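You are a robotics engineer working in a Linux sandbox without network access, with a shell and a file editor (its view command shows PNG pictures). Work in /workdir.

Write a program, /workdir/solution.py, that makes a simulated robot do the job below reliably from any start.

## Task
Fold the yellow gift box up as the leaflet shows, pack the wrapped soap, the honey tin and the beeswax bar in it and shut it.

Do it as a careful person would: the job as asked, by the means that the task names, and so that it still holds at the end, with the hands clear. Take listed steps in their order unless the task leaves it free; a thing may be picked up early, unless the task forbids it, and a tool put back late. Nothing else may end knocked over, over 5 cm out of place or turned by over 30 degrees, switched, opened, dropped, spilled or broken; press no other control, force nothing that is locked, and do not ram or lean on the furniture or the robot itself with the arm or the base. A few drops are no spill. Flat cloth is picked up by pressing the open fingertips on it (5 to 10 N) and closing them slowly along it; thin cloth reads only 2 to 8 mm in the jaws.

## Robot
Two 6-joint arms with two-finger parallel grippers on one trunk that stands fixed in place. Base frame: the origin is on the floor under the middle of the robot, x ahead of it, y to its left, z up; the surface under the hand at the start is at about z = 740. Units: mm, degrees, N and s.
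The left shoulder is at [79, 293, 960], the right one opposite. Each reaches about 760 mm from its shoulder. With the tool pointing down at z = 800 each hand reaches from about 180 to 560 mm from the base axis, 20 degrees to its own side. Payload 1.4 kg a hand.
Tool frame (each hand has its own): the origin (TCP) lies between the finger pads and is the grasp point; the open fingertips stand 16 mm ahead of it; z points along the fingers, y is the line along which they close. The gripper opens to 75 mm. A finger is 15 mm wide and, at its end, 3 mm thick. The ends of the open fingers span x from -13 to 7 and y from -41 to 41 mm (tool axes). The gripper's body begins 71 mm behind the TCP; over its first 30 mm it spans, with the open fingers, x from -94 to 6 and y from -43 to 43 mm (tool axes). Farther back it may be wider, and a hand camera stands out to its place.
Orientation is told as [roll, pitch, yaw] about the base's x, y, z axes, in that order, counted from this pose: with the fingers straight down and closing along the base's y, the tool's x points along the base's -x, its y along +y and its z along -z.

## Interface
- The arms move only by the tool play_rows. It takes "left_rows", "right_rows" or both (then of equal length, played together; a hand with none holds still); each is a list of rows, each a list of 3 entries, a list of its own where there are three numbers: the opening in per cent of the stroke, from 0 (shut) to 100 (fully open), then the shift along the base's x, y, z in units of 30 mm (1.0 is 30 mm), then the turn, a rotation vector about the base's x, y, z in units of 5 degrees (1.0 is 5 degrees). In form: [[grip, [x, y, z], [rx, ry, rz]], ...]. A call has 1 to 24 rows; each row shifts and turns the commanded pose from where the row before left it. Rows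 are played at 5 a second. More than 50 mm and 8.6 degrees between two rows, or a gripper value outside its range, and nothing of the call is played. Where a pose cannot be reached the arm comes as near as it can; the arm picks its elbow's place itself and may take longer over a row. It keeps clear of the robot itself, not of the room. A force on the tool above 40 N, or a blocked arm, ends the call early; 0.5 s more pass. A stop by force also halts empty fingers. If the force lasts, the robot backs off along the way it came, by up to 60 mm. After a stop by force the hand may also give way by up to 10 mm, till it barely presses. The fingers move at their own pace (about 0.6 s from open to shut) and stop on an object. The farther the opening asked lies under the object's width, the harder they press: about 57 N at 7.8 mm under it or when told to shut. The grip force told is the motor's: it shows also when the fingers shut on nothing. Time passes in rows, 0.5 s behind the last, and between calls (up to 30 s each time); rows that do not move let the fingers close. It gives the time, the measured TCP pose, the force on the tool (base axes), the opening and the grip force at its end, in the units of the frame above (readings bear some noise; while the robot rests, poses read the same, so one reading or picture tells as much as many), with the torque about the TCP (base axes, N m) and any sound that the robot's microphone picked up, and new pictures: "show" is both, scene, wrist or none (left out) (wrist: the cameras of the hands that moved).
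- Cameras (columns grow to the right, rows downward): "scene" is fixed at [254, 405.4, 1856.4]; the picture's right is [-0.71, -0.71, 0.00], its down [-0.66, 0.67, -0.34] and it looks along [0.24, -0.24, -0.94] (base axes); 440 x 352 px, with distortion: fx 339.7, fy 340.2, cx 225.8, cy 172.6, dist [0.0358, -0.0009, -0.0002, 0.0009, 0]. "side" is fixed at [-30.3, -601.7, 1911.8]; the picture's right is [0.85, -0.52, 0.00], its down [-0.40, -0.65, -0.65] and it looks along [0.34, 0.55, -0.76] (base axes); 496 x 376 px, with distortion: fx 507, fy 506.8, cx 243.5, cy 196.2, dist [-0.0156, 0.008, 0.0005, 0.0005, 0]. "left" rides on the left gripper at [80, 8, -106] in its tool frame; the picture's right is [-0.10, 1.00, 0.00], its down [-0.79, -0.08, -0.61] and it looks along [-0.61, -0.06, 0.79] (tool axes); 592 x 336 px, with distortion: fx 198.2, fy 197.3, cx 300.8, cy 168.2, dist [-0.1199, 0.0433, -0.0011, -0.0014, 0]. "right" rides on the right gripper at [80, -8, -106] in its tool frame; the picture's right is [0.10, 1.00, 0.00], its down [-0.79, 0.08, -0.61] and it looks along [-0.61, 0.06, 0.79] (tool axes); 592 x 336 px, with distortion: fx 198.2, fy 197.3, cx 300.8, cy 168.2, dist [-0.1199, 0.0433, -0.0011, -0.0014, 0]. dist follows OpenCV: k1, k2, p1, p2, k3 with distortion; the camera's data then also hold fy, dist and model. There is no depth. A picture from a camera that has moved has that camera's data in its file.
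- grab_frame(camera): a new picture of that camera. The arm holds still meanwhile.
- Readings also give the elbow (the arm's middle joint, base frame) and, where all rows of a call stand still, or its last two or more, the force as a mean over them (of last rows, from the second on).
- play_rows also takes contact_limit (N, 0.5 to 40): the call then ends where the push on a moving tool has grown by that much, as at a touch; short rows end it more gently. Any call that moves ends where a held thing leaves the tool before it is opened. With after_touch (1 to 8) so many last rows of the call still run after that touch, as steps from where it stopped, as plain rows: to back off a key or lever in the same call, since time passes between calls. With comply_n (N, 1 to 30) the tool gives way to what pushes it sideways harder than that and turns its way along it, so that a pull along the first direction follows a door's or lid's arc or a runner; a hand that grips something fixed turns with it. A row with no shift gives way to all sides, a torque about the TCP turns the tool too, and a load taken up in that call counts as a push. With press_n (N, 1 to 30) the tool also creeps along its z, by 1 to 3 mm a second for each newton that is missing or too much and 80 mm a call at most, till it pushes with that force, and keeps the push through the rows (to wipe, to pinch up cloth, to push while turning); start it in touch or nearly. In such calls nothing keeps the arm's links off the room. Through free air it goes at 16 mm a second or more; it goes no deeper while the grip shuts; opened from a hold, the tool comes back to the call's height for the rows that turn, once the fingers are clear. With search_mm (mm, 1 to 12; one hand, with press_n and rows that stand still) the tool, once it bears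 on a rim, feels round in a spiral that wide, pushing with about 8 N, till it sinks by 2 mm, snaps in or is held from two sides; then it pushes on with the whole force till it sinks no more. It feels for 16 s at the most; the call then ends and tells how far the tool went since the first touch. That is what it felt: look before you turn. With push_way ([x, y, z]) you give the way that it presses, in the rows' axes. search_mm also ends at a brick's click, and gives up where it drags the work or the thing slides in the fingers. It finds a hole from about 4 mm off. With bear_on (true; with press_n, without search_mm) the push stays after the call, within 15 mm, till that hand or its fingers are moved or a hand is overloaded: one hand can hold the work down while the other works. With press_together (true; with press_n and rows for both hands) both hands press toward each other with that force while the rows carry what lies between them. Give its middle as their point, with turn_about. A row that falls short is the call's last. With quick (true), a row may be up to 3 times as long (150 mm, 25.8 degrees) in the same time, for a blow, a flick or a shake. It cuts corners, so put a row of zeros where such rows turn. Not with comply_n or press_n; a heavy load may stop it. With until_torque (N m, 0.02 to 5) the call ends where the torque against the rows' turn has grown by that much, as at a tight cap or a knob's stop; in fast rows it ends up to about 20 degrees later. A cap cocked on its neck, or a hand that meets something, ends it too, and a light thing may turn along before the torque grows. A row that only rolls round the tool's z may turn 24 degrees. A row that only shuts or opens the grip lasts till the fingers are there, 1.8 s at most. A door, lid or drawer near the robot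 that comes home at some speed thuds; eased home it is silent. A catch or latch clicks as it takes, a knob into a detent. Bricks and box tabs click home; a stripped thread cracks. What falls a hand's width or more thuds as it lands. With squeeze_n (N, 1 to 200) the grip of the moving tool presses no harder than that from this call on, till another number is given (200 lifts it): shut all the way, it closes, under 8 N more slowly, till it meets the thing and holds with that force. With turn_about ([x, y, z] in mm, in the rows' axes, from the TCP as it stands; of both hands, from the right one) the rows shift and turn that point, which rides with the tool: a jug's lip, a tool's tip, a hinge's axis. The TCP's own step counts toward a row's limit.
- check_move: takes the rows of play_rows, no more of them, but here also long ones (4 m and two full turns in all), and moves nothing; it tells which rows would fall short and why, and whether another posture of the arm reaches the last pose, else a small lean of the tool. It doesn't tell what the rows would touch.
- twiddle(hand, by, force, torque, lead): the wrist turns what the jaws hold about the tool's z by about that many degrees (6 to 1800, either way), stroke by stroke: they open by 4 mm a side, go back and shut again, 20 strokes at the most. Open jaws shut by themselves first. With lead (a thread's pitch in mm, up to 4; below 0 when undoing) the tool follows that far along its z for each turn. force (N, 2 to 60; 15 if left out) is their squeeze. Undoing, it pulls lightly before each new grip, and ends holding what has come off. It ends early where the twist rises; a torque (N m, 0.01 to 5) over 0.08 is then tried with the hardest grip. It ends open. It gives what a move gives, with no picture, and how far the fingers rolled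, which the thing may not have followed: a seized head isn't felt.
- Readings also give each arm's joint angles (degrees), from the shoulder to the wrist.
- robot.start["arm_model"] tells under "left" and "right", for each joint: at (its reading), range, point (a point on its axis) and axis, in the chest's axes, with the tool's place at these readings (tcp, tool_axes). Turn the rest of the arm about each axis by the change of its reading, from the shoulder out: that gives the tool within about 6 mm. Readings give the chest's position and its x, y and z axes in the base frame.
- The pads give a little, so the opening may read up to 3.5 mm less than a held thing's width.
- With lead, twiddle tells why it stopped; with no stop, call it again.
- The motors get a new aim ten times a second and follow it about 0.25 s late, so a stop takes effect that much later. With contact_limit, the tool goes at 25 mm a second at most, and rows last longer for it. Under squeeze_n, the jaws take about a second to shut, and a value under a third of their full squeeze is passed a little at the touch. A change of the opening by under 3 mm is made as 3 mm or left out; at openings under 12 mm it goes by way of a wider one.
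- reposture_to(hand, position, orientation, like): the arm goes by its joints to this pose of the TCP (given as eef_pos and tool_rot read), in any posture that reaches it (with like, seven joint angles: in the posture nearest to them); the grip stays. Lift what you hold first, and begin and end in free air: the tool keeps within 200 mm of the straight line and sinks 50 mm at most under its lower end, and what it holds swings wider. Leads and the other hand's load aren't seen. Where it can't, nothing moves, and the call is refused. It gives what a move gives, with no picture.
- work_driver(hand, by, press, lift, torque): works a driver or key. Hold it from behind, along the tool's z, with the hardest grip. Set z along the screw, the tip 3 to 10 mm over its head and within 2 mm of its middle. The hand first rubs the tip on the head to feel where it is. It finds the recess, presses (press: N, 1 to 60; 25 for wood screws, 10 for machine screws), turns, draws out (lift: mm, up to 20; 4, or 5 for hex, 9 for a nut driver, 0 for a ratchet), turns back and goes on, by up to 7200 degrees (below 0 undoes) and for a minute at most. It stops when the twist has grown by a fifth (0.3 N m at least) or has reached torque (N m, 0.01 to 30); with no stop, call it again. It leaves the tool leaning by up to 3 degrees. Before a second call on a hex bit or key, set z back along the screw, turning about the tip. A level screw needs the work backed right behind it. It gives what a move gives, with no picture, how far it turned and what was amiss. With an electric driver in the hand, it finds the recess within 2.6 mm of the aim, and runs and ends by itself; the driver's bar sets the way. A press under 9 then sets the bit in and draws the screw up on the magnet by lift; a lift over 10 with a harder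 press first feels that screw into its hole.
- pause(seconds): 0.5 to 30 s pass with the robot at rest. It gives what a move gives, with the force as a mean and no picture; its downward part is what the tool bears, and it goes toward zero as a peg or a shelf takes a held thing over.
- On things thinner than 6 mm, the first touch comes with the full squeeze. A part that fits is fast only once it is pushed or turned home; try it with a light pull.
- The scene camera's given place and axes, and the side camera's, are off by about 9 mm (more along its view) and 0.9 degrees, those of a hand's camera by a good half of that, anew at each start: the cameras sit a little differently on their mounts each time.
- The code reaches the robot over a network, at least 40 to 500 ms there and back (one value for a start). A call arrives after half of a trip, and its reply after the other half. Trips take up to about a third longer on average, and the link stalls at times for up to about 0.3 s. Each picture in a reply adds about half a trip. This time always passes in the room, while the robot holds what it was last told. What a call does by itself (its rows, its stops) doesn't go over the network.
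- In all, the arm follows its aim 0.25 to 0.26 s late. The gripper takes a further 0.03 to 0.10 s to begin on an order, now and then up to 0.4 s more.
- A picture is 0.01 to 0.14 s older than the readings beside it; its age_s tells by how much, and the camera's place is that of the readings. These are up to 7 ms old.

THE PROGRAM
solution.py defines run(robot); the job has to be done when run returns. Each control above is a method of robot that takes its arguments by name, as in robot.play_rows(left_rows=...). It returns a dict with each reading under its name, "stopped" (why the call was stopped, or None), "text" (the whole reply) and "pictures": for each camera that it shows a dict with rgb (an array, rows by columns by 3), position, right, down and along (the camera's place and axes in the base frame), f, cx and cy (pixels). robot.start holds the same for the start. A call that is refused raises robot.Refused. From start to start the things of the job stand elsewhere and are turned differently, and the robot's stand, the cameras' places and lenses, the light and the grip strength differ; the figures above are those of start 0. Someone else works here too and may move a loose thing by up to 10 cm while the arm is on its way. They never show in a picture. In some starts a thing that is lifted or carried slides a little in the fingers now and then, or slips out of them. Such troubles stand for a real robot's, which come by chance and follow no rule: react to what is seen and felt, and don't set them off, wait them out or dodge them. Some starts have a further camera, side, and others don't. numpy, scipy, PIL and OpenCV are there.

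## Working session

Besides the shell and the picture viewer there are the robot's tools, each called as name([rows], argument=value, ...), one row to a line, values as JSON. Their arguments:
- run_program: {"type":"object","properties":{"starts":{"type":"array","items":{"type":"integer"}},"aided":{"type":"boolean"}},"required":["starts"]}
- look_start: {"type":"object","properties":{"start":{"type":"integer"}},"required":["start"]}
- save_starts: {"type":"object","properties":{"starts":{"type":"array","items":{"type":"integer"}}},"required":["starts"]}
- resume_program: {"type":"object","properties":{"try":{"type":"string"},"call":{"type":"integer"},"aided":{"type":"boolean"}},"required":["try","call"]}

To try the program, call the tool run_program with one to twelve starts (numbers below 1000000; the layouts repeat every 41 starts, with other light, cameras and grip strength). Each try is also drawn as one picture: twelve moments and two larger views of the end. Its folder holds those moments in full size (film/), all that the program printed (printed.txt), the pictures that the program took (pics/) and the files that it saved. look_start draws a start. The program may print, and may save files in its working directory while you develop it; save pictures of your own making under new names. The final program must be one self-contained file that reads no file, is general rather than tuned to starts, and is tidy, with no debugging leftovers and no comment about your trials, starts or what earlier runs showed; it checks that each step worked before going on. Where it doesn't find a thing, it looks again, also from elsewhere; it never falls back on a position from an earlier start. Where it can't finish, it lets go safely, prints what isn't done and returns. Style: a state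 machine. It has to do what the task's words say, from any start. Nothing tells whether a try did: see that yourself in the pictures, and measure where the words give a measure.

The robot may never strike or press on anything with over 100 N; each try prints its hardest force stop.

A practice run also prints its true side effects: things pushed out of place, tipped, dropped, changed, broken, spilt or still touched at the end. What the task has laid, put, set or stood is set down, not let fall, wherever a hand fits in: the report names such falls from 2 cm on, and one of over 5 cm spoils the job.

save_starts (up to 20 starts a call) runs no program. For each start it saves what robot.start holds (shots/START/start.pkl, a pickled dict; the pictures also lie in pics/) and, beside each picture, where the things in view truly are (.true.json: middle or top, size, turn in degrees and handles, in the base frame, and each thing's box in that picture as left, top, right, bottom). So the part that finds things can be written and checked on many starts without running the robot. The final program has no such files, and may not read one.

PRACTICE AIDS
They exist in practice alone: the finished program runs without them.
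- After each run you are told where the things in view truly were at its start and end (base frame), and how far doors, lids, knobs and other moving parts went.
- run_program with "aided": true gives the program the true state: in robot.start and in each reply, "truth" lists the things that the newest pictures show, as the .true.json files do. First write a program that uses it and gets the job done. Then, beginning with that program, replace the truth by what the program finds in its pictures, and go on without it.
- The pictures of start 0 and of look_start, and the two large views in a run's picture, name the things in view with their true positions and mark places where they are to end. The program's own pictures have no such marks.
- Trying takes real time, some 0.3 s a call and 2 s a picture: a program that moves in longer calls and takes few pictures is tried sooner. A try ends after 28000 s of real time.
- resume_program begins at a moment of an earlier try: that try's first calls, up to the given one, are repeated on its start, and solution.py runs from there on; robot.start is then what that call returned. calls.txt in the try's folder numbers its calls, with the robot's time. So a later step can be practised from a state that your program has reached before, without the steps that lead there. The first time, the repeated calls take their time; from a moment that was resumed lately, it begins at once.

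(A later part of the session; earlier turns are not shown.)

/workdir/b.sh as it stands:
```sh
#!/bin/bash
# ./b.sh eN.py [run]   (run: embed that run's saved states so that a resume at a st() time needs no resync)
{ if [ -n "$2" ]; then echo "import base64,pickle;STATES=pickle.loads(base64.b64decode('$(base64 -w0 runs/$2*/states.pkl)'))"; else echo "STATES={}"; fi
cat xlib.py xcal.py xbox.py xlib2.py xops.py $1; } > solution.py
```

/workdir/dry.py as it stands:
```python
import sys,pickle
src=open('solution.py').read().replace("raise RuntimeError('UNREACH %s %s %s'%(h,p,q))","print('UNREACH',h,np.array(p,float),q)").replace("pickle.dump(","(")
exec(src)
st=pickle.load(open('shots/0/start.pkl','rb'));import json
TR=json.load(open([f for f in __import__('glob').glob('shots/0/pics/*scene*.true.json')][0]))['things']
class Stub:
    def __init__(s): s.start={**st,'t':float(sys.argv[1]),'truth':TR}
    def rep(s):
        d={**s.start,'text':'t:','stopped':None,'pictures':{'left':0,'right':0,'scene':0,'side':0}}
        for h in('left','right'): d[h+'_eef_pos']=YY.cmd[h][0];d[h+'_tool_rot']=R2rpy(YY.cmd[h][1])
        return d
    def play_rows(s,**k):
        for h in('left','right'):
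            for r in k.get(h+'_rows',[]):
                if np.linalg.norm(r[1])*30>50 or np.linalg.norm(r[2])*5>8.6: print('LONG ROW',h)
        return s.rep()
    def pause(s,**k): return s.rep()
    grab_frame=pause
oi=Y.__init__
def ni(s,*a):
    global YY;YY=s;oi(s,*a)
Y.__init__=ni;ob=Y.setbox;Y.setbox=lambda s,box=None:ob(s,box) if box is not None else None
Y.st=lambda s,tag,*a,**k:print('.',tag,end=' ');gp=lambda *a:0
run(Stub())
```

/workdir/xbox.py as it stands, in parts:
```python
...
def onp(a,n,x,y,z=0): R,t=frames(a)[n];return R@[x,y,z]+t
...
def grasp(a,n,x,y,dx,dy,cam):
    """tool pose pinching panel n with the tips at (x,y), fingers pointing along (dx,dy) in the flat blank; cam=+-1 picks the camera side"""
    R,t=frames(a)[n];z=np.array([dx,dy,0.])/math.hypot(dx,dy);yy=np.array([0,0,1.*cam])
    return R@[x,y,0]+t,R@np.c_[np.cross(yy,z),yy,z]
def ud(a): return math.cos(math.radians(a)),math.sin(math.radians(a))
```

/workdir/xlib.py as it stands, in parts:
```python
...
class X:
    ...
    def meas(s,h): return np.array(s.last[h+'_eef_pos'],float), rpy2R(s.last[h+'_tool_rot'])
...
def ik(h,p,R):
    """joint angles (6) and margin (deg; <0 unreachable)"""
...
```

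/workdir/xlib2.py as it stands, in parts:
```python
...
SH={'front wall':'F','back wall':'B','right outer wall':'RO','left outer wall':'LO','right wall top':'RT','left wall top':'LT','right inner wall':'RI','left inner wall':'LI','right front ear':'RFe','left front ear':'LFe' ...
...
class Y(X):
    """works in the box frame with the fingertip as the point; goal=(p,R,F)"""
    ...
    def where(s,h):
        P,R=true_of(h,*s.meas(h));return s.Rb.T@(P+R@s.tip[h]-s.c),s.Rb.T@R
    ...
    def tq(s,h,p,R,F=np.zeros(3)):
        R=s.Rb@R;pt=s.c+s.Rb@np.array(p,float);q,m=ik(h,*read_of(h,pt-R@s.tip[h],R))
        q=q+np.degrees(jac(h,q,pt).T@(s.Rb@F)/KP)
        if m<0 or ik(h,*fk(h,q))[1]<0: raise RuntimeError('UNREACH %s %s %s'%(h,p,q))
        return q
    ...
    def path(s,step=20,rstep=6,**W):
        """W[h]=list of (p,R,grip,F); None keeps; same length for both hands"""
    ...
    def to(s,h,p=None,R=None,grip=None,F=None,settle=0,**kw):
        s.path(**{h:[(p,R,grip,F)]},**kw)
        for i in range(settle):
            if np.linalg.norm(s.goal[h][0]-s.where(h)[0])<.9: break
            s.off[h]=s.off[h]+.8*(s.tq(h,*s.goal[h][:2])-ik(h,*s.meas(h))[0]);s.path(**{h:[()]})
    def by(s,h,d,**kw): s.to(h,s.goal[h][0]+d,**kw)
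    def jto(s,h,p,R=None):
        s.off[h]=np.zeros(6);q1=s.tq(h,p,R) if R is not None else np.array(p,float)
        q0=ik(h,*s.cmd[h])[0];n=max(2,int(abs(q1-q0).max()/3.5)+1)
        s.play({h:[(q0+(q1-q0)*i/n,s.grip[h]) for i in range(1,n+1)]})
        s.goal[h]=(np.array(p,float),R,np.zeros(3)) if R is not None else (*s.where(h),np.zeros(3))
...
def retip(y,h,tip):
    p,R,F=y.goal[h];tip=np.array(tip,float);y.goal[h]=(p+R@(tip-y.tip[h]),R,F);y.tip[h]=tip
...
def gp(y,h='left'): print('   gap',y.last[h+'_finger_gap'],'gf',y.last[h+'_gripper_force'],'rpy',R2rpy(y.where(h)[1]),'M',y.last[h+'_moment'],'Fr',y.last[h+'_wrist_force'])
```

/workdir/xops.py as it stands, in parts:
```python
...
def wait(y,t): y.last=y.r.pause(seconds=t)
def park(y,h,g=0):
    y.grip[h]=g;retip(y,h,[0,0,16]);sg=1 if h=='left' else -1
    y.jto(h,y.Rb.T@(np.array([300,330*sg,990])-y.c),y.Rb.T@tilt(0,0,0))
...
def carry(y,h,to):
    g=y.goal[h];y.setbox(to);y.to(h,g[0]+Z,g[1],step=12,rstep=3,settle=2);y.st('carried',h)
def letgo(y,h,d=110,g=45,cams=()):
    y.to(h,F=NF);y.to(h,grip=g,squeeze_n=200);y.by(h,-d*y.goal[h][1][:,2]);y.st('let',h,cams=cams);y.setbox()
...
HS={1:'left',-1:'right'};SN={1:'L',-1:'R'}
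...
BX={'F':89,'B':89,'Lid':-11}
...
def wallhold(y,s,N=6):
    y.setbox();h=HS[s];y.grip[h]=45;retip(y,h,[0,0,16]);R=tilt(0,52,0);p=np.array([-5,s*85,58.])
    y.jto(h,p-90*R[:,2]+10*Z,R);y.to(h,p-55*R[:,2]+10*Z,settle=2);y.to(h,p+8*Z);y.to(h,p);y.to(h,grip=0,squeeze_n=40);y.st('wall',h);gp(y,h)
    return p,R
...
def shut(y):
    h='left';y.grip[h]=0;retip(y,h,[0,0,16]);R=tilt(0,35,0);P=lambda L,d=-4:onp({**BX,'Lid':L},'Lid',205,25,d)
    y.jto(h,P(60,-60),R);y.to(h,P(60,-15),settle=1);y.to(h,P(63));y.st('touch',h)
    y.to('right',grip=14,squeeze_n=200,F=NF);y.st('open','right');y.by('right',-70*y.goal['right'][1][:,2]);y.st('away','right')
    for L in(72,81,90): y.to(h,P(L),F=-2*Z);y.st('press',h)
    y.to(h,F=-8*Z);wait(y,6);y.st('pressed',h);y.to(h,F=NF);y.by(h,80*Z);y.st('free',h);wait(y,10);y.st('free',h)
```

```bash
cd /workdir && sed -E 's/ (LBe|LFe|RBe|RFe|LI|RI|LO|RO|LT|RT)=[-0-9.]+//g' runs/047_start0/printed.txt | cut -c1-170 | grep -v '^   gap.*zzz' | head -48
```

```text
restored
517.5_wall r [ -4.5 -83.5  59.5] goal [ -5. -85.  58.] F [ 1.1  0.2 -1. ] B=89.0 F=89.0 Lid=-11.2 RW=6.3 (432, 169, 742, 10, 0)
   gap 9.0 gf 37.9 rpy [  0.1 -52.2   0. ] M [-0.11, 0.14, 0.01] Fr [0.3, 0.4, 1.4]
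520.5_carried r [ -4.4 -84.6  59.3] goal [ -5. -85.  59.] F [-0.5 -0.5 -0.3] B=89.0 F=89.1 Lid=-11.2 RW=6.3 (421, 101, 742, 10, 0)
524.5_let r [-84.6 -88.9 118.5] goal [-83.8 -85.  120.6] F [-0.1  0.1  0.1] B=89.0 F=89.1 Lid=-11.2 RW=6.3 (421, 101, 741, 10, 0)
539.5_grip r [  33.3 -331.9   14.5] goal [  34.3 -332.4   15. ] F [-0.2 -0.2  0.2] LW=1.0 RW=6.3 (421, 101, 741, 10, 0)
   gap 47.7 gf 16.4 rpy [  0.5 -30.2  61.7] M [-0.02, 0.01, 0.01] Fr [1.9, -0.1, 2.0]
551.0_set r [ 14.6 -20.8  16.2] goal [ 12. -21.  11.] F [ 0.8  0.3 -1. ] B=89.0 F=89.1 Lid=-11.2 RW=6.3 (421, 101, 741, 10, 0)
556.1_out r [ -17.8 -169.5  119.1] goal [ -20. -170.  120.] F [-0.7 -0.2  1. ] B=89.0 F=89.1 LW=1.0 Lid=-11.2 RW=6.3 (421, 101, 741, 10, 0)
569.2_grip r [ -46.9 -292.7   15.5] goal [ -46.2 -293.6   15. ] F [ 0.1 -0.  -0.6] LW=1.0 RW=6.3 (421, 101, 741, 10, 0)
   gap 33.2 gf 13.7 rpy [  0.3 -30.4  69. ] M [0.02, -0.07, 0.05] Fr [-1.2, -0.4, -0.1]
TEXT ['stopped in row 5 (right hand): the held thing left the tool; the commanded pose is now the measured one']
582.9_set r [13.1 29.2 14.3] goal [12. 29. 11.] F [-0.4 -0.   0.1] B=89.0 F=89.1 LW=1.0 Lid=-11.2 (421, 101, 741, 10, 0)
588.6_out r [ -16.8 -168.3  120.5] goal [ -20. -170.  120.] F [ 0.8  0.2 -1.1] B=89.0 F=89.1 LW=1.0 Lid=-11.2 RW=6.3 (421, 101, 741, 10, 0)
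599.5_grip r [-126.4 -256.4   15. ] goal [-125.6 -257.2   15. ] F [ 0.6  0.4 -1.4] F=89.1 LW=1.0 RW=6.3 (421, 101, 741, 10, 0)
   gap 53.9 gf 15.2 rpy [  0.2 -30.4  50. ] M [-0.03, 0.1, 0.06] Fr [0.1, -0.2, 1.8]
610.5_set r [ 13.1 -13.   29.4] goal [ 12. -14.  28.] F [0.3 0.1 0.1] B=89.0 F=89.1 Lid=-11.2 RW=6.3 (421, 101, 741, 10, 0)
615.5_out r [ -15.3 -166.9  119.6] goal [ -20. -170.  120.] F [ 0.2  0.1 -0.3] B=89.0 F=89.1 LW=1.0 Lid=-11.2 RW=6.3 (421, 101, 741, 10, 0)
623.7_wall r [ -4.9 -84.   59.6] goal [ -5. -85.  58.] F [ 0.7  0.  -0.8] B=89.1 F=89.1 Lid=-11.2 RW=6.3 (421, 101, 742, 10, 0)
   gap 9.0 gf 37.9 rpy [  0.5 -52.3  -0.2] M [-0.05, 0.19, -0.02] Fr [-0.5, -0.5, 1.1]
627.9_carried r [ -4.7 -85.5  60.1] goal [ -5. -85.  59.] F [ 1.4  0.4 -1.3] B=89.2 F=89.2 Lid=-11.2 RW=6.3 (422, 149, 742, 32, 0)
640.6_w l [ 64.1 118.5 118.6] goal [ 62.6 117.  121. ] F [-1.1 -0.9 -1. ] B=89.3 F=89.3 LW=2.2 Lid=-10.2 RW=6.3 (422, 149, 741, 33, 0)
641.7_w l [ 47.7 113.8 121.2] goal [ 41.1 111.  125.5] F [-2.4 -0.8 -0.8] B=90.9 F=89.3 LW=10.6 Lid=-7.0 RW=6.3 (422, 149, 742, 33, 0)
642.9_w l [ 37.7 101.8 123.1] goal [ 26.4  97.  128.6] F [-2.9 -2.1 -0.7] B=91.0 F=89.4 LW=22.9 RW=6.3 (422, 148, 742, 33, 0)
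644.0_w l [ 36.3  84.1 124.5] goal [ 20.6  77.  129.9] F [-3.  -5.  -1.5] F=89.4 LW=32.5 Lid=2.8 RW=6.3 (422, 148, 743, 33, 1)
645.1_w l [ 37.2  58.3 128.8] goal [ 20.6  55.  129.9] F [-4.1 -0.9 -2.2] B=91.1 F=89.4 LW=13.5 Lid=12.7 RW=6.3 (423, 146, 742, 33, 0)
646.1_w l [ 33.7  41.  128.5] goal [ 20.6  38.  129.9] F [-3.1 -1.8 -2.1] B=91.1 F=89.4 LW=14.1 Lid=16.9 RW=6.3 (423, 146, 742, 33, 0)
647.0_clamp l [ 59.7  39.2 119.5] goal [ 56.7  38.  122.2] F [-1.7  0.6 -1.6] B=91.0 F=89.4 LW=16.8 Lid=3.7 RW=6.3 (423, 146, 741, 33, 0)
   gap 13.6 gf 0.0 rpy [-30.5 -67.  -61. ] M [0.04, -0.05, -0.02] Fr [-1.4, -0.1, -0.8]
651.6_clamp l [ 59.7  39.1 119.6] goal [ 56.7  38.  122.2] F [-1.6  0.5 -1.5] B=91.0 F=89.4 LW=16.9 Lid=3.7 RW=6.3 (423, 146, 741, 33, 0)
656.2_wing l [ 59.9 177.9 122.1] goal [ 62.6 180.  121. ] F [-0.2  1.6  0.8] B=91.0 F=89.4 LW=13.4 Lid=2.2 RW=6.3 (418, 148, 741, 35, 0)
663.1_carried r [ -3.9 -83.1  60. ] goal [ -5. -85.  59.] F [-1.5 -0.9  0.3] B=90.9 F=89.5 Lid=2.2 RW=6.3 (461, 170, 742, -11, 0)
667.2_let r [-85.  -87.6 113.6] goal [-83.8 -85.  120.6] F [-0.9 -0.2  1.4] F=89.5 LW=13.3 Lid=2.1 RW=6.3 (462, 170, 741, -12, 0)
683.5_wall l [-5.5 86.2 58.6] goal [-5. 85. 58.] F [ 0.5 -0.1 -1.2] B=90.8 F=89.5 LW=13.3 Lid=1.9 (462, 173, 741, -12, 0)
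   gap 9.0 gf 37.8 rpy [ -0.1 -51.9   0.3] M [-0.02, -0.02, -0.05] Fr [-1.6, 0.7, 1.3]
697.1_w r [  62.2 -117.4  113. ] goal [  62.6 -117.   121. ] F [0.3 1.6 0.2] B=90.7 F=89.5 LW=13.3 Lid=1.9 RW=6.3 (462, 173, 741, -12, 0)
698.2_w r [  43.1 -111.2  118.2] goal [  41.1 -111.   125.5] F [0.  1.8 0. ] B=90.7 F=89.5 LW=13.3 Lid=1.9 RW=8.0 (462, 173, 741, -12, 0)
699.3_w r [  37.3 -101.3  119.6] goal [ 26.4 -97.  128.6] F [-1.1  3.4  0.1] B=90.8 F=89.5 LW=13.3 Lid=3.6 RW=15.8 (462, 173, 741, -12, 0)
700.4_w r [ 36.7 -85.  124.7] goal [ 20.6 -77.  129.9] F [-1.9  4.6 -0.7] B=91.1 F=89.5 LW=13.3 Lid=7.6 RW=15.3 (462, 174, 742, -12, 0)
701.5_w r [ 36.6 -60.3 128.9] goal [ 20.6 -55.  129.9] F [-2.   3.4 -0.8] B=91.1 F=89.5 LW=13.3 Lid=11.7 RW=12.6 (461, 174, 742, -12, 0)
702.4_w r [ 34.8 -43.9 129.4] goal [ 20.6 -38.  129.9] F [-1.8  3.6 -1.4] B=91.1 F=89.5 LW=13.3 Lid=14.1 RW=15.4 (461, 174, 741, -12, 0)
703.9_clamp r [ 63.1 -40.  120.4] goal [ 56.7 -38.  122.2] F [-0.5  2.2 -0.8] B=91.0 F=89.5 LW=13.3 Lid=3.6 RW=10.6 (461, 174, 741, -12, 0)
   gap 13.9 gf 0.0 rpy [ 30.6 -67.   60.5] M [0.01, 0.0, 0.07] Fr [-1.0, -2.6, 1.8]
708.5_clamp r [ 63.  -39.7 120.4] goal [ 56.7 -38.  122.2] F [-0.5  2.  -0.7] B=91.0 F=89.5 LW=13.3 Lid=3.7 RW=10.6 (461, 174, 741, -12, 0)
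713.2_wing r [  61.7 -178.2  113.3] goal [  62.6 -180.   121. ] F [-0.1 -0.3  0.3] B=91.0 F=89.5 LW=13.3 Lid=2.2 RW=7.6 (459, 172, 741, -14, 0)
720.7_tk r [ 79.7 -49.1 191.2] goal [ 77.2 -50.  189.4] F [ 0.1  1.6 -1.2] B=90.9 F=89.5 LW=13.3 Lid=2.2 RW=7.6 (459, 172, 741, -13, 0)
   gap 0.0 gf 39.9 rpy [ 30.  -65.5  62.3] M [0.0, -0.05, 0.02] Fr [-1.4, -0.1, 1.0]
730.2_tk100 r [ 46.6 -56.5 202. ] goal [ 36.7 -50.  171.2] F [ 0.8  3.8 -2.5] B=91.1 F=89.5 LW=13.3 Lid=11.7 RW=7.6 Tk=2.1 (459, 172, 741, -13, 0)
```

```bash
cd /workdir
cat >> xops.py <<'E'
def cl(y,h,p=None,R=None,n=1,**kw):
    y.to(h,p,R,**kw)
    for i in range(n):
        if np.linalg.norm(y.goal[h][0]-y.where(h)[0])<2.5: break
        y.off[h]=y.off[h]+.9*(y.tq(h,*y.goal[h][:2])-ik(h,*y.meas(h))[0]);y.path(**{h:[()]})
def lidnow(y):
    a={};
    for c in('scene','side'): a.update({SH[t['name'][16:]]:t['now'] for t in y.r.grab_frame(camera=c)['truth'] if 'now' in t and t['name'][16:] in SH})
    print('NOW',{k:a[k] for k in a if k in('Lid','Tk','LW','RW','B')});return {**BX,**{k:a[k] for k in a if k in('Lid','Tk','B')}}
def wing(y,s,de=20,gap=56,end=14,r=46):
    A=lidnow(y);h=HS[s];y.grip[h]=gap/.75;retip(y,h,[0,-s*(gap/2+2),16])
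    R=grasp(A,'Lid',165,0,*ud(-s*(90+de)),-s)[1];P=lambda yy,d:onp(A,'Lid',165,s*yy,d)
    y.jto(h,P(190,-25)+30*Z,R);y.to(h,P(170,-22),settle=1);cl(y,h,P(77+r,-22))
    for w,d in((10,3),(30,7),(52,8),(75,7),(100,4),(122,2)): cl(y,h,P(77+r*math.cos(math.radians(w)),d+r*math.sin(math.radians(w))));y.st('w%d'%w,h)
    retip(y,h,[0,0,16]);y.off[h]*=.5;y.to(h,P(42,13),grip=32/.75);y.st('half',h);y.off[h]*=0;y.to(h,P(38,end/2),grip=end/.75,step=8);y.st('clamp',h);gp(y,h);wait(y,4);y.st('clamp',h)
    y.to(h,P(42,16),grip=66);y.to(h,P(110,16));y.to(h,P(180,0));y.st('wing',h)
def tuck1(y):
    A=lidnow(y);h='right';y.grip[h]=70;retip(y,h,[0,0,16]);G=lambda L,T:grasp({**A,'Lid':L,'Tk':T},'Tk',224+18,-50,*ud(90+22),1);L0=A['Lid']
    p,R=G(L0,0);y.jto(h,p-80*R[:,2],R);y.to(h,p-45*R[:,2],settle=1);cl(y,h,p);y.to(h,grip=0,squeeze_n=40);y.st('tk',h);gp(y,h)
    for L,T in((L0,30),(L0,60),(2,85),(3,100)): cl(y,h,*G(L,T));y.st('tk%d'%T,h)
    wait(y,4);y.st('tk100',h);y.off[h]*=0
    y.path(right=[G(3,T) for T in(80,60)]);letgo(y,h,70,40)
def steer(y):
    A=lidnow(y);h='right';y.grip[h]=60;retip(y,h,[0,0,16]);G=lambda L,T,ga:grasp({**A,'Lid':L,'Tk':T},'Tk',252,-53,*ud(90-ga),-1)
    p=G(A['Lid'],A['Tk'],-20)[0];R=G(8,58,-20)[1];y.jto(h,p-70*R[:,2],R);y.to(h,p-45*R[:,2],settle=1);cl(y,h,p);y.to(h,grip=0,squeeze_n=40);y.st('tk',h);gp(y,h)
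    letgo(y,'left',100);y.by('left',[0,60,40])
    for L,T,ga in((12,85,-15),(22,100,0),(35,110,12),(46,114,18),(54,114,20),(63,108,20)): cl(y,h,*G(L,T,ga));y.st('steer',h);lidnow(y)
E
cat > e27.py <<'E'
def run(robot):
    y=Y(robot);y.to('right',F=-6*Z)
    wing(y,1);y.to('right',F=NF);carry(y,'right',(460,170,-12));letgo(y,'right',100)
    y.by('right',[0,-150,40]);p,R=wallhold(y,1);y.to('left',F=-6*Z)
    wing(y,-1);tuck1(y);steer(y);shut(y)
    park(y,'left');y.st('end',cams=['left','scene']);lidnow(y)
E
./b.sh e27.py 047; python3 dry.py 627.9 2>&1 | grep -E "UNREACH|Error|LONG" | cut -c1-200 | head; grep " 627.9 " runs/047_start0/calls.txt
```

```text
UNREACH left [159.5 190.   -0.7] [-38.6 118.1  13.8 144.2  22.7 -83.5]
UNREACH left [159.8 180.  -14.3] [-37.4 119.3  13.8 143.4  21.5 -83.9]
UNREACH left [160.1 170.  -27.8] [-36.2 120.5  13.8 142.6  20.3 -84.4]
UNREACH left [160.1 170.  -27.8] [-36.2 120.5  13.8 142.6  20.3 -84.4]
UNREACH left [160.1 170.  -27.8] [-36.2 120.5  13.8 142.6  20.3 -84.4]
UNREACH left [160.1 154.3 -27.8] [-34.3 120.6  13.8 143.2  18.4 -85.2]
UNREACH left [160.1 138.7 -27.8] [-32.4 120.8  13.8 144.   16.5 -86.2]
UNREACH left [160.1 123.  -27.8] [-30.4 120.9  13.8 145.   14.7 -87.4]
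UNREACH left [160.1 123.  -27.8] [-30.4 120.9  13.8 145.   14.7 -87.4]
UNREACH left [160.1 123.  -27.8] [-30.4 120.9  13.8 145.   14.7 -87.4]
346 627.9 s play_rows
```

```bash
cd /workdir && sed -i 's/^run(Stub())/_n=[0]\ndef lidnow(y): _n[0]+=1;return {**BX,"Lid":-5,"Tk":55*(_n[0]>3)}\nrun(Stub())/' dry.py; python3 dry.py 627.9 2>&1 | grep -E "UNREACH|Error|LONG" | cut -c1-200 | head -5
```

```text
(no output)
```

resume_program(try="047_start0", call=346, aided=true)

```text
start 0: the program crashed; ended at 632 s after 5 calls; force stops 0; side effects: gift box right side is still touched; gift box right inner is still touched; gift box front is still touched; picture: runs/048_start0/film.png
truly, at the start (base frame, mm): yellow gift box middle [371.0, 201.0, 741.0], turned -100.0 degrees; wrapped soap middle [510.0, -228.0, 756.0], turned -108.0 degrees; yellow gift box inside top [375.0, 200.0, 743.0], turned -100.0 degrees; honey tin middle [338.0, -181.0, 757.0], turned -105.0 degrees; beeswax bar middle [425.0, -204.0, 756.0], turned -101.0 degrees; goods board middle [425.0, -204.0, 744.0], turned -105.0 degrees; yellow gift box front wall middle [284.0, 216.0, 741.0], turned to 0.0 degrees (shut 90.0, open 0.0); yellow gift box back wall middle [458.0, 186.0, 741.0], turned to -0.0 degrees (shut 90.0, open 0.0); yellow gift box right outer wall middle [349.0, 78.0, 741.0], turned to -0.0 degrees (shut 90.0, open 0.0); yellow gift box right front ear middle [267.0, 110.0, 741.0], turned to -0.0 degrees (shut 90.0, open 0.0); yellow gift box right back ear middle [437.0, 80.0, 741.0], turned to 0.0 degrees (shut 90.0, open 0.0); yellow gift box left front ear middle [304.0, 322.0, 741.0], turned to -0.0 degrees (shut 90.0, open 0.0); yellow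 gift box left outer wall middle [392.0, 324.0, 741.0], turned to -0.0 degrees (shut 90.0, open 0.0); yellow gift box right wall top middle [342.0, 39.0, 741.0], turned to 0.0 degrees (shut 90.0, open 0.0); yellow gift box left back ear middle [474.0, 292.0, 741.0], turned to 0.0 degrees (shut 90.0, open 0.0); yellow gift box left wall top middle [399.0, 363.0, 741.0], turned to 0.0 degrees (shut 90.0, open 0.0)
truly, at the end (base frame, mm): yellow gift box middle [423.0, 147.0, 741.0], turned -58.0 degrees; wrapped soap middle [443.0, 135.0, 751.0], turned -148.0 degrees; yellow gift box inside top [426.0, 150.0, 743.0], turned -58.0 degrees; honey tin middle [439.0, 142.0, 769.0], turned -136.0 degrees; beeswax bar middle [413.0, 176.0, 751.0], turned -148.0 degrees; yellow gift box right front ear middle [444.0, 60.0, 777.0], turned to 89.6 degrees (shut 90.0, open 0.0); yellow gift box right wall top middle [468.0, 76.0, 815.0], turned to 81.4 degrees (shut 90.0, open 0.0); yellow gift box right inner wall middle [467.0, 78.0, 780.0], turned to 98.9 degrees (shut 90.0, open 0.0); yellow gift box right outer wall middle [470.0, 73.0, 778.0], turned to 90.1 degrees (shut 90.0, open 0.0); yellow gift box front wall middle [379.0, 120.0, 778.0], turned to 89.2 degrees (shut 90.0, open 0.0); yellow gift box right lid wing middle [529.0, 92.0, 863.0], turned to 6.3 degrees (shut 90.0, open 0.0); yellow gift box back wall middle [467.0, 175.0, 778.0], turned to 89.3 degrees (shut 90.0, open 0.0); yellow gift box lid middle [476.0, 181.0, 863.0], turned to -11.2 degrees (shut 90.0, open 0.0); yellow gift box left inner wall middle [379.0, 216.0, 780.0], turned to 98.2 degrees (shut 90.0, open 0.0); yellow gift box left front ear middle [353.0, 204.0, 777.0], turned to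 89.5 degrees (shut 90.0, open 0.0); yellow gift box left wall top middle [377.0, 219.0, 815.0], turned to 81.2 degrees (shut 90.0, open 0.0)
truly, parts that move: yellow gift box front wall turns from 90 (shut) to 0 (open) degrees: 0 at the start, 0 to 89.3 on the way, 89.2 at the end; yellow gift box back wall turns from 90 (shut) to 0 (open) degrees: -0 at the start, -0 to 89.3 on the way, 89.3 at the end; yellow gift box right outer wall turns from 90 (shut) to 0 (open) degrees: -0 at the start, -0 to 90.2 on the way, 90.1 at the end; yellow gift box right front ear turns from 90 (shut) to 0 (open) degrees: -0 at the start, -0 to 89.8 on the way, 89.6 at the end; yellow gift box right back ear turns from 90 (shut) to 0 (open) degrees: 0 at the start, 0 to 0 on the way, 0 at the end; yellow gift box left front ear turns from 90 (shut) to 0 (open) degrees: -0 at the start, -0 to 89.5 on the way, 89.5 at the end; yellow gift box left outer wall turns from 90 (shut) to 0 (open) degrees: -0 at the start, -0 to 89.7 on the way, 89.7 at the end; yellow gift box right wall top turns from 90 (shut) to 0 (open) degrees: 0 at the start, 0 to 81.5 on the way, 81.4 at the end
NOW {'RW': 6.3, 'B': 89.3, 'Lid': -11.2}
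Traceback (most recent call last):
  File "solution.py", line 500, in run
    wing(y,1);y.to('right',F=NF);carry(y,'right',(460,170,-12));letgo(y,'right',100)
    ~~~~^^^^^
  File "solution.py", line 483, in wing
    y.jto(h,P(190,-25)+30*Z,R);y.to(h,P(170,-22),settle=1);cl(y,h,P(77+r,-22))
    ~~~~~^^^^^^^^^^^^^^^^^^^^^
  File "solution.py", line 237, in jto
    s.off[h]=np.zeros(6);q1=s.tq(h,p,R) if R is not None else np.array(p,float)
                            ~~~~^^^^^^^
  File "solution.py", line 200, in tq
    if m<0 or ik(h,*fk(h,q))[1]<0: raise RuntimeError('UNREACH %s %s %s'%(h,p,q))
                                   ^^^^^^^^^^^^^^^^^^^^^^^^^^^^^^^^^^^^^^^^^^^^^^
RuntimeError: UNREACH left [ 85.2 190.  139. ] [ -25.2   84.9   13.8  140.2   40.6 -141.7]
```

```bash
cd /workdir && sed -E 's/ (LBe|LFe|RBe|RFe|LI|RI|LO|RO|LT|RT|F)=[-0-9.]+//g' runs/048_start0/printed.txt | cut -c1-170 | head -60
```

```text
NOW {'RW': 6.3, 'B': 89.3, 'Lid': -11.2}
Traceback (most recent call last):
  File "solution.py", line 500, in run
    wing(y,1);y.to('right',F=NF);carry(y,'right',(460,170,-12));letgo(y,'right',100)
    ~~~~^^^^^
  File "solution.py", line 483, in wing
    y.jto(h,P(190,-25)+30*Z,R);y.to(h,P(170,-22),settle=1);cl(y,h,P(77+r,-22))
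    ~~~~~^^^^^^^^^^^^^^^^^^^^^
  File "solution.py", line 237, in jto
    s.off[h]=np.zeros(6);q1=s.tq(h,p,R) if R is not None else np.array(p,float)
                            ~~~~^^^^^^^
  File "solution.py", line 200, in tq
    if m<0 or ik(h,*fk(h,q))[1]<0: raise RuntimeError('UNREACH %s %s %s'%(h,p,q))
                                   ^^^^^^^^^^^^^^^^^^^^^^^^^^^^^^^^^^^^^^^^^^^^^^
RuntimeError: UNREACH left [ 85.2 190.  139. ] [ -25.2   84.9   13.8  140.2   40.6 -141.7]
```

```bash
cd /workdir && sed -i "s/y=Y(robot);y.to('right',F=-6\*Z)/y=Y(robot);y.setbox();y.grip['right']=0;y.to('right',F=-6*Z)/" e27.py && ./b.sh e27.py 047
```

```text
(no output)
```

resume_program(try="047_start0", call=346, aided=true)

```text
start 0: the program crashed; ended at 744 s after 82 calls; force stops 0; side effects: gift box flap is still touched; gift box left side is still touched; gift box left inner is still touched; picture: runs/049_start0/film.png
truly, at the start (base frame, mm): yellow gift box middle [371.0, 201.0, 741.0], turned -100.0 degrees; wrapped soap middle [510.0, -228.0, 756.0], turned -108.0 degrees; yellow gift box inside top [375.0, 200.0, 743.0], turned -100.0 degrees; honey tin middle [338.0, -181.0, 757.0], turned -105.0 degrees; beeswax bar middle [425.0, -204.0, 756.0], turned -101.0 degrees; goods board middle [425.0, -204.0, 744.0], turned -105.0 degrees; yellow gift box front wall middle [284.0, 216.0, 741.0], turned to 0.0 degrees (shut 90.0, open 0.0); yellow gift box back wall middle [458.0, 186.0, 741.0], turned to -0.0 degrees (shut 90.0, open 0.0); yellow gift box right outer wall middle [349.0, 78.0, 741.0], turned to -0.0 degrees (shut 90.0, open 0.0); yellow gift box right front ear middle [267.0, 110.0, 741.0], turned to -0.0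 degrees (shut 90.0, open 0.0); yellow gift box right back ear middle [437.0, 80.0, 741.0], turned to 0.0 degrees (shut 90.0, open 0.0); yellow gift box left front ear middle [304.0, 322.0, 741.0], turned to -0.0 degrees (shut 90.0, open 0.0); yellow gift box left outer wall middle [392.0, 324.0, 741.0], turned to -0.0 degrees (shut 90.0, open 0.0); yellow gift box right wall top middle [342.0, 39.0, 741.0], turned to 0.0 degrees (shut 90.0, open 0.0); yellow gift box left back ear middle [474.0, 292.0, 741.0], turned to 0.0 degrees (shut 90.0, open 0.0); yellow gift box left wall top middle [399.0, 363.0, 741.0], turned to 0.0 degrees (shut 90.0, open 0.0)
truly, at the end (base frame, mm): yellow gift box middle [458.0, 171.0, 743.0], turned -103.0 degrees; wrapped soap middle [463.0, 147.0, 753.0], turned 167.0 degrees; yellow gift box inside top [462.0, 170.0, 744.0], turned -103.0 degrees; honey tin middle [464.0, 154.0, 770.0], turned 180.0 degrees; beeswax bar middle [469.0, 198.0, 752.0], turned 167.0 degrees; yellow gift box left wall top middle [476.0, 254.0, 816.0], turned to 82.0 degrees (shut 90.0, open 0.0); yellow gift box left inner wall middle [476.0, 251.0, 781.0], turned to 98.3 degrees (shut 90.0, open 0.0); yellow gift box left outer wall middle [478.0, 257.0, 779.0], turned to 89.8 degrees (shut 90.0, open 0.0); yellow gift box right lid wing middle [469.0, 92.0, 868.0], turned to 94.4 degrees (shut 90.0, open 0.0); yellow gift box tuck flap middle [484.0, 165.0, 920.0], turned to 88.6 degrees (shut 90.0, open 0.0); yellow gift box left lid wing middle [503.0, 237.0, 868.0], turned to 95.5 degrees (shut 90.0, open 0.0); yellow gift box lid middle [512.0, 158.0, 867.0], turned to -5.3 degrees (shut 90.0, open 0.0); yellow gift box front wall middle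 [407.0, 183.0, 778.0], turned to 89.5 degrees (shut 90.0, open 0.0); yellow gift box right wall top middle [437.0, 88.0, 816.0], turned to 79.9 degrees (shut 90.0, open 0.0); yellow gift box back wall middle [508.0, 159.0, 780.0], turned to 89.1 degrees (shut 90.0, open 0.0); yellow gift box right back ear middle [467.0, 82.0, 779.0], turned to 89.5 degrees (shut 90.0, open 0.0)
truly, parts that move: yellow gift box front wall turns from 90 (shut) to 0 (open) degrees: 0 at the start, 0 to 89.5 on the way, 89.5 at the end; yellow gift box back wall turns from 90 (shut) to 0 (open) degrees: -0 at the start, -0 to 91.1 on the way, 89.1 at the end; yellow gift box right outer wall turns from 90 (shut) to 0 (open) degrees: -0 at the start, -0 to 90.3 on the way, 89.7 at the end; yellow gift box right front ear turns from 90 (shut) to 0 (open) degrees: -0 at the start, -0 to 89.9 on the way, 89.5 at the end; yellow gift box right back ear turns from 90 (shut) to 0 (open) degrees: 0 at the start, 0 to 89.5 on the way, 89.5 at the end; yellow gift box left front ear turns from 90 (shut) to 0 (open) degrees: -0 at the start, -0 to -0 on the way, -0 at the end; yellow gift box left outer wall turns from 90 (shut) to 0 (open) degrees: -0 at the start, -0 to 90.3 on the way, 89.8 at the end; yellow gift box right wall top turns from 90 (shut) to 0 (open) degrees: 0 at the start, 0 to 81.5 on the way, 79.9 at the end
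5 -38.  115.6] F [ 0.1  0.9 -0.4] B=90.2 F=89.5 LI=98.7 LO=90.0 LT=81.6 LW=95.4 Lid=-11.8 RI=99.4 RT=79.9 RW=162.3 (459, 174, 741, -11, 0)
726.4_wing r [  60.3 -178.1  111.1] goal [  60.4 -180.   114.1] F [-0.7 -1.7 -0.4] B=90.2 F=89.5 LI=98.8 LO=90.0 LT=81.6 LW=95.4 Lid=-11.6 RI=99.4 RO=89.7 RT=79.9 RW=94.4 (460, 174, 741, -11, 0)
NOW {'LW': 95.4, 'B': 90.2, 'Lid': -11.6, 'RW': 94.4}
735.6_tk r [ 75.  -48.8 192.4] goal [ 74.4 -50.  189.7] F [ 0.2  0.6 -0.4] B=89.9 F=89.5 LI=98.8 LO=90.0 LT=81.6 LW=95.4 Lid=-13.1 RI=99.4 RT=79.9 RW=94.4 Tk=2.4 (460, 174, 741, -11, 0)
   gap 2.2 gf 35.4 rpy [ 27.8 -65.8  64.5] M [0.03, -0.06, 0.03] Fr [-1.9, -1.7, -0.4]
738.2_tk30 r [ 62.7 -48.9 191.9] goal [ 65.1 -50.  189.1] F [ 4.   5.8 -3. ] B=89.2 F=89.5 LI=98.8 LO=89.9 LT=81.6 LW=95.4 Lid=-9.5 RI=99.4 RT=79.9 RW=94.4 Tk=27.6 (460, 174, 741, -10, 0)
740.8_tk60 r [ 56.3 -49.6 185.1] goal [ 57.4 -50.  183.9] F [ 6.7  7.8 -2.9] B=88.8 F=89.5 LI=98.8 LO=90.0 LT=81.6 LW=95.4 Lid=-8.9 RI=99.4 RT=79.9 RW=94.4 Tk=58.3 (461, 174, 742, -10, 0)
743.9_tk85 r [ 33.1 -51.6 176.3] goal [ 29.5 -50.  174.8] F [-6.  -7.3  1.7] B=89.1 F=89.5 LI=98.3 LO=89.8 LT=82.0 LW=95.5 Lid=-5.2 RI=99.4 RT=79.9 RW=94.4 Tk=88.6 (458, 171, 743, -13, 1)
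Traceback (most recent call last):
  File "solution.py", line 502, in run
    wing(y,-1);tuck1(y);steer(y);shut(y)
               ~~~~~^^^
  File "solution.py", line 490, in tuck1
    for L,T in((L0,30),(L0,60),(2,85),(3,100)): cl(y,h,*G(L,T));y.st('tk%d'%T,h)
                                                ~~^^^^^^^^^^^^^
  File "solution.py", line 472, in cl
    y.to(h,p,R,**kw)
    ~~~~^^^^^^^^^^^^
  File "solution.py", line 231, in to
    s.path(**{h:[(p,R,grip,F)]},**kw)
    ~~~~~~^^^^^^^^^^^^^^^^^^^^^^^^^^^
  File "solution.py", line 227, in path
    Q[h].append((s.tq(h,g[0]+(t[0]-g[0])*a,rv(logR(t[1]@g[1].T)*a)@g[1],g[2]+(t[2]-g[2])*a)+s.off[h],s.grip[h]))
                 ~~~~^^^^^^^^^^^^^^^^^^^^^^^^^^^^^^^^^^^^^^^^^^^^^^^^^^^^^^^^^^^^^^^^^^^^^^
  File "solution.py", line 200, in tq
    if m<0 or ik(h,*fk(h,q))[1]<0: raise RuntimeError('UNREACH %s %s %s'%(h,p,q))
                                   ^^^^^^^^^^^^^^^^^^^^^^^^^^^^^^^^^^^^^^^^^^^^^^
RuntimeError: UNREACH right [ 28.2 -50.  169.7] [  46.6   54.   117.4  -88.2   79.7 -106.1]
```

```bash
cd /workdir && sed -E 's/ (LBe|LFe|RBe|RFe|LI|RI|LO|RO|LT|RT|F)=[-0-9.]+//g' runs/049_start0/printed.txt | cut -c1-170 | head -62
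```

```text
NOW {'RW': 6.3, 'B': 89.2, 'Lid': -11.2}
643.4_w10 l [ 51.8 120.8 115.7] goal [ 50.2 122.3 116.4] F [-1.3  0.5 -0.2] B=90.0 LW=6.7 Lid=-7.8 RW=6.3 (423, 148, 741, 32, 0)
645.2_w30 l [ 32.  117.7 118.1] goal [ 31.6 116.8 120.3] F [-3.1  0.8  1.4] B=91.1 LW=21.7 RW=6.3 (422, 148, 742, 33, 0)
647.1_w52 l [ 16.4 104.8 124. ] goal [ 17.6 105.3 123.3] F [-2.6  0.3  0.5] B=91.0 LW=49.9 RW=6.3 (422, 148, 742, 33, 1)
648.9_w75 l [  6.   88.5 126.9] goal [ 10.6  88.9 124.8] F [-0.1 -0.3  0. ] LW=80.3 Lid=-7.4 RW=6.3 (422, 148, 742, 33, 0)
650.9_w100 l [  8.8  69.  123.4] goal [ 12.7  69.  124.4] F [ 1.1 -2.1 -0.2] LW=105.9 Lid=-10.2 RW=6.3 (422, 148, 741, 33, 0)
652.7_w122 l [ 17.9  52.  121.2] goal [ 20.8  52.6 122.6] F [ 1.2 -1.3 -0.2] LW=129.2 Lid=-12.4 RW=6.3 (422, 148, 741, 33, 0)
654.1_half l [ 47.3  42.4 116.2] goal [ 48.2  42.  116.8] F [ 0.3 -1.4 -1.2] B=89.6 LW=146.6 Lid=-13.8 RW=6.3 (422, 148, 741, 33, 0)
655.5_clamp l [ 51.9  39.6 115.2] goal [ 54.1  38.  115.6] F [ 0.6 -1.7 -0.6] B=89.6 LW=167.9 Lid=-12.2 RW=6.3 (422, 148, 741, 33, 0)
   gap 11.8 gf 0.3 rpy [-33.5 -66.5 -58.8] M [0.03, -0.04, 0.02] Fr [1.1, -0.6, -1.6]
660.2_clamp l [ 51.7  39.4 115.2] goal [ 54.1  38.  115.6] F [ 0.6 -1.5 -0.6] B=89.6 LW=165.4 Lid=-12.3 RW=6.3 (422, 148, 741, 33, 0)
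664.7_wing l [ 60.  178.7 116. ] goal [ 60.9 180.  114.1] F [ 0.3  0.5 -0.2] B=89.6 LW=95.9 Lid=-12.2 RW=6.3 (422, 148, 741, 33, 0)
671.6_carried r [ -3.5 -82.4  62.9] goal [ -3.7 -82.6  63.8] F [ 0.3 -0.2  1. ] B=89.6 Lid=-12.1 RW=6.3 (459, 173, 742, -11, 0)
675.5_let r [-78.7 -84.  120.4] goal [-83.  -83.3 124.8] F [-0.6 -0.1  1.2] LW=95.7 Lid=-11.7 RW=6.3 (459, 173, 741, -11, 0)
690.6_wall l [-3.  84.1 59.3] goal [-5. 85. 58.] F [0.3 0.1 0.3] B=89.6 LW=95.6 Lid=-11.6 (459, 174, 741, -11, 0)
   gap 9.0 gf 37.9 rpy [  0.1 -52.2   0.1] M [-0.06, 0.02, -0.05] Fr [-1.1, 0.6, 0.7]
NOW {'LW': 95.6, 'B': 89.6, 'Lid': -11.6}
706.1_w10 r [  50.1 -122.3  113.8] goal [  49.6 -122.3  116.4] F [-0.3  0.2  0.7] B=89.7 LW=95.6 Lid=-9.8 RW=10.1 (459, 174, 741, -11, 0)
707.9_w30 r [  34.3 -118.2  117.4] goal [  31.  -116.8  120.4] F [-1.6  1.4  0.9] B=90.6 LW=96.0 Lid=-6.9 RW=23.1 (459, 174, 742, -11, 0)
709.7_w52 r [  16.3 -105.2  123.2] goal [  17.1 -105.3  123.3] F [-1.1  1.8  0.4] B=90.6 LW=95.4 Lid=-7.0 RW=51.8 (459, 174, 741, -11, 0)
711.5_w75 r [  7.9 -87.5 129.6] goal [ 10.1 -88.9 124.8] F [-0.1  2.1  0.1] B=90.6 LW=95.4 Lid=-7.0 RW=76.9 (459, 174, 741, -11, 0)
713.6_w100 r [ 10.7 -67.6 126. ] goal [ 12.2 -69.  124.4] F [ 0.1  1.5 -0.3] B=90.6 LW=95.4 Lid=-9.7 RW=102.0 (459, 174, 741, -11, 0)
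715.5_w122 r [ 20.7 -51.3 125.2] goal [ 20.3 -52.6 122.6] F [ 0.4  1.9 -0.6] LW=95.4 Lid=-11.8 RW=125.3 (459, 174, 741, -11, 0)
716.9_half r [ 45.8 -43.  117.7] goal [ 47.7 -42.  116.8] F [ 0.8  2.2 -0.7] B=89.6 LW=95.4 Lid=-13.2 RW=138.8 (459, 174, 741, -11, 0)
717.8_clamp r [ 52.  -41.  116.4] goal [ 53.5 -38.  115.6] F [ 0.1  0.9 -0.4] B=90.2 LW=95.4 Lid=-11.8 RW=162.4 (459, 174, 741, -11, 0)
   gap 13.9 gf 0.2 rpy [ 32.2 -66.6  59.9] M [0.04, -0.05, 0.0] Fr [-4.1, -3.5, 0.7]
722.5_clamp r [ 52.1 -40.9 116.5] goal [ 53.5 -38.  115.6] F [ 0.1  0.9 -0.4] B=90.2 LW=95.4 Lid=-11.8 RW=162.3 (459, 174, 741, -11, 0)
726.4_wing r [  60.3 -178.1  111.1] goal [  60.4 -180.   114.1] F [-0.7 -1.7 -0.4] B=90.2 LW=95.4 Lid=-11.6 RW=94.4 (460, 174, 741, -11, 0)
NOW {'LW': 95.4, 'B': 90.2, 'Lid': -11.6, 'RW': 94.4}
735.6_tk r [ 75.  -48.8 192.4] goal [ 74.4 -50.  189.7] F [ 0.2  0.6 -0.4] B=89.9 LW=95.4 Lid=-13.1 RW=94.4 Tk=2.4 (460, 174, 741, -11, 0)
   gap 2.2 gf 35.4 rpy [ 27.8 -65.8  64.5] M [0.03, -0.06, 0.03] Fr [-1.9, -1.7, -0.4]
738.2_tk30 r [ 62.7 -48.9 191.9] goal [ 65.1 -50.  189.1] F [ 4.   5.8 -3. ] B=89.2 LW=95.4 Lid=-9.5 RW=94.4 Tk=27.6 (460, 174, 741, -10, 0)
740.8_tk60 r [ 56.3 -49.6 185.1] goal [ 57.4 -50.  183.9] F [ 6.7  7.8 -2.9] B=88.8 LW=95.4 Lid=-8.9 RW=94.4 Tk=58.3 (461, 174, 742, -10, 0)
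743.9_tk85 r [ 33.1 -51.6 176.3] goal [ 29.5 -50.  174.8] F [-6.  -7.3  1.7] B=89.1 LW=95.5 Lid=-5.2 RW=94.4 Tk=88.6 (458, 171, 743, -13, 1)
Traceback (most recent call last):
  File "solution.py", line 502, in run
    wing(y,-1);tuck1(y);steer(y);shut(y)
               ~~~~~^^^
  File "solution.py", line 490, in tuck1
    for L,T in((L0,30),(L0,60),(2,85),(3,100)): cl(y,h,*G(L,T));y.st('tk%d'%T,h)
                                                ~~^^^^^^^^^^^^^
  File "solution.py", line 472, in cl
    y.to(h,p,R,**kw)
    ~~~~^^^^^^^^^^^^
  File "solution.py", line 231, in to
    s.path(**{h:[(p,R,grip,F)]},**kw)
    ~~~~~~^^^^^^^^^^^^^^^^^^^^^^^^^^^
  File "solution.py", line 227, in path
    Q[h].append((s.tq(h,g[0]+(t[0]-g[0])*a,rv(logR(t[1]@g[1].T)*a)@g[1],g[2]+(t[2]-g[2])*a)+s.off[h],s.grip[h]))
                 ~~~~^^^^^^^^^^^^^^^^^^^^^^^^^^^^^^^^^^^^^^^^^^^^^^^^^^^^^^^^^^^^^^^^^^^^^^
  File "solution.py", line 200, in tq
    if m<0 or ik(h,*fk(h,q))[1]<0: raise RuntimeError('UNREACH %s %s %s'%(h,p,q))
                                   ^^^^^^^^^^^^^^^^^^^^^^^^^^^^^^^^^^^^^^^^^^^^^^
RuntimeError: UNREACH right [ 28.2 -50.  169.7] [  46.6   54.   117.4  -88.2   79.7 -106.1]
```

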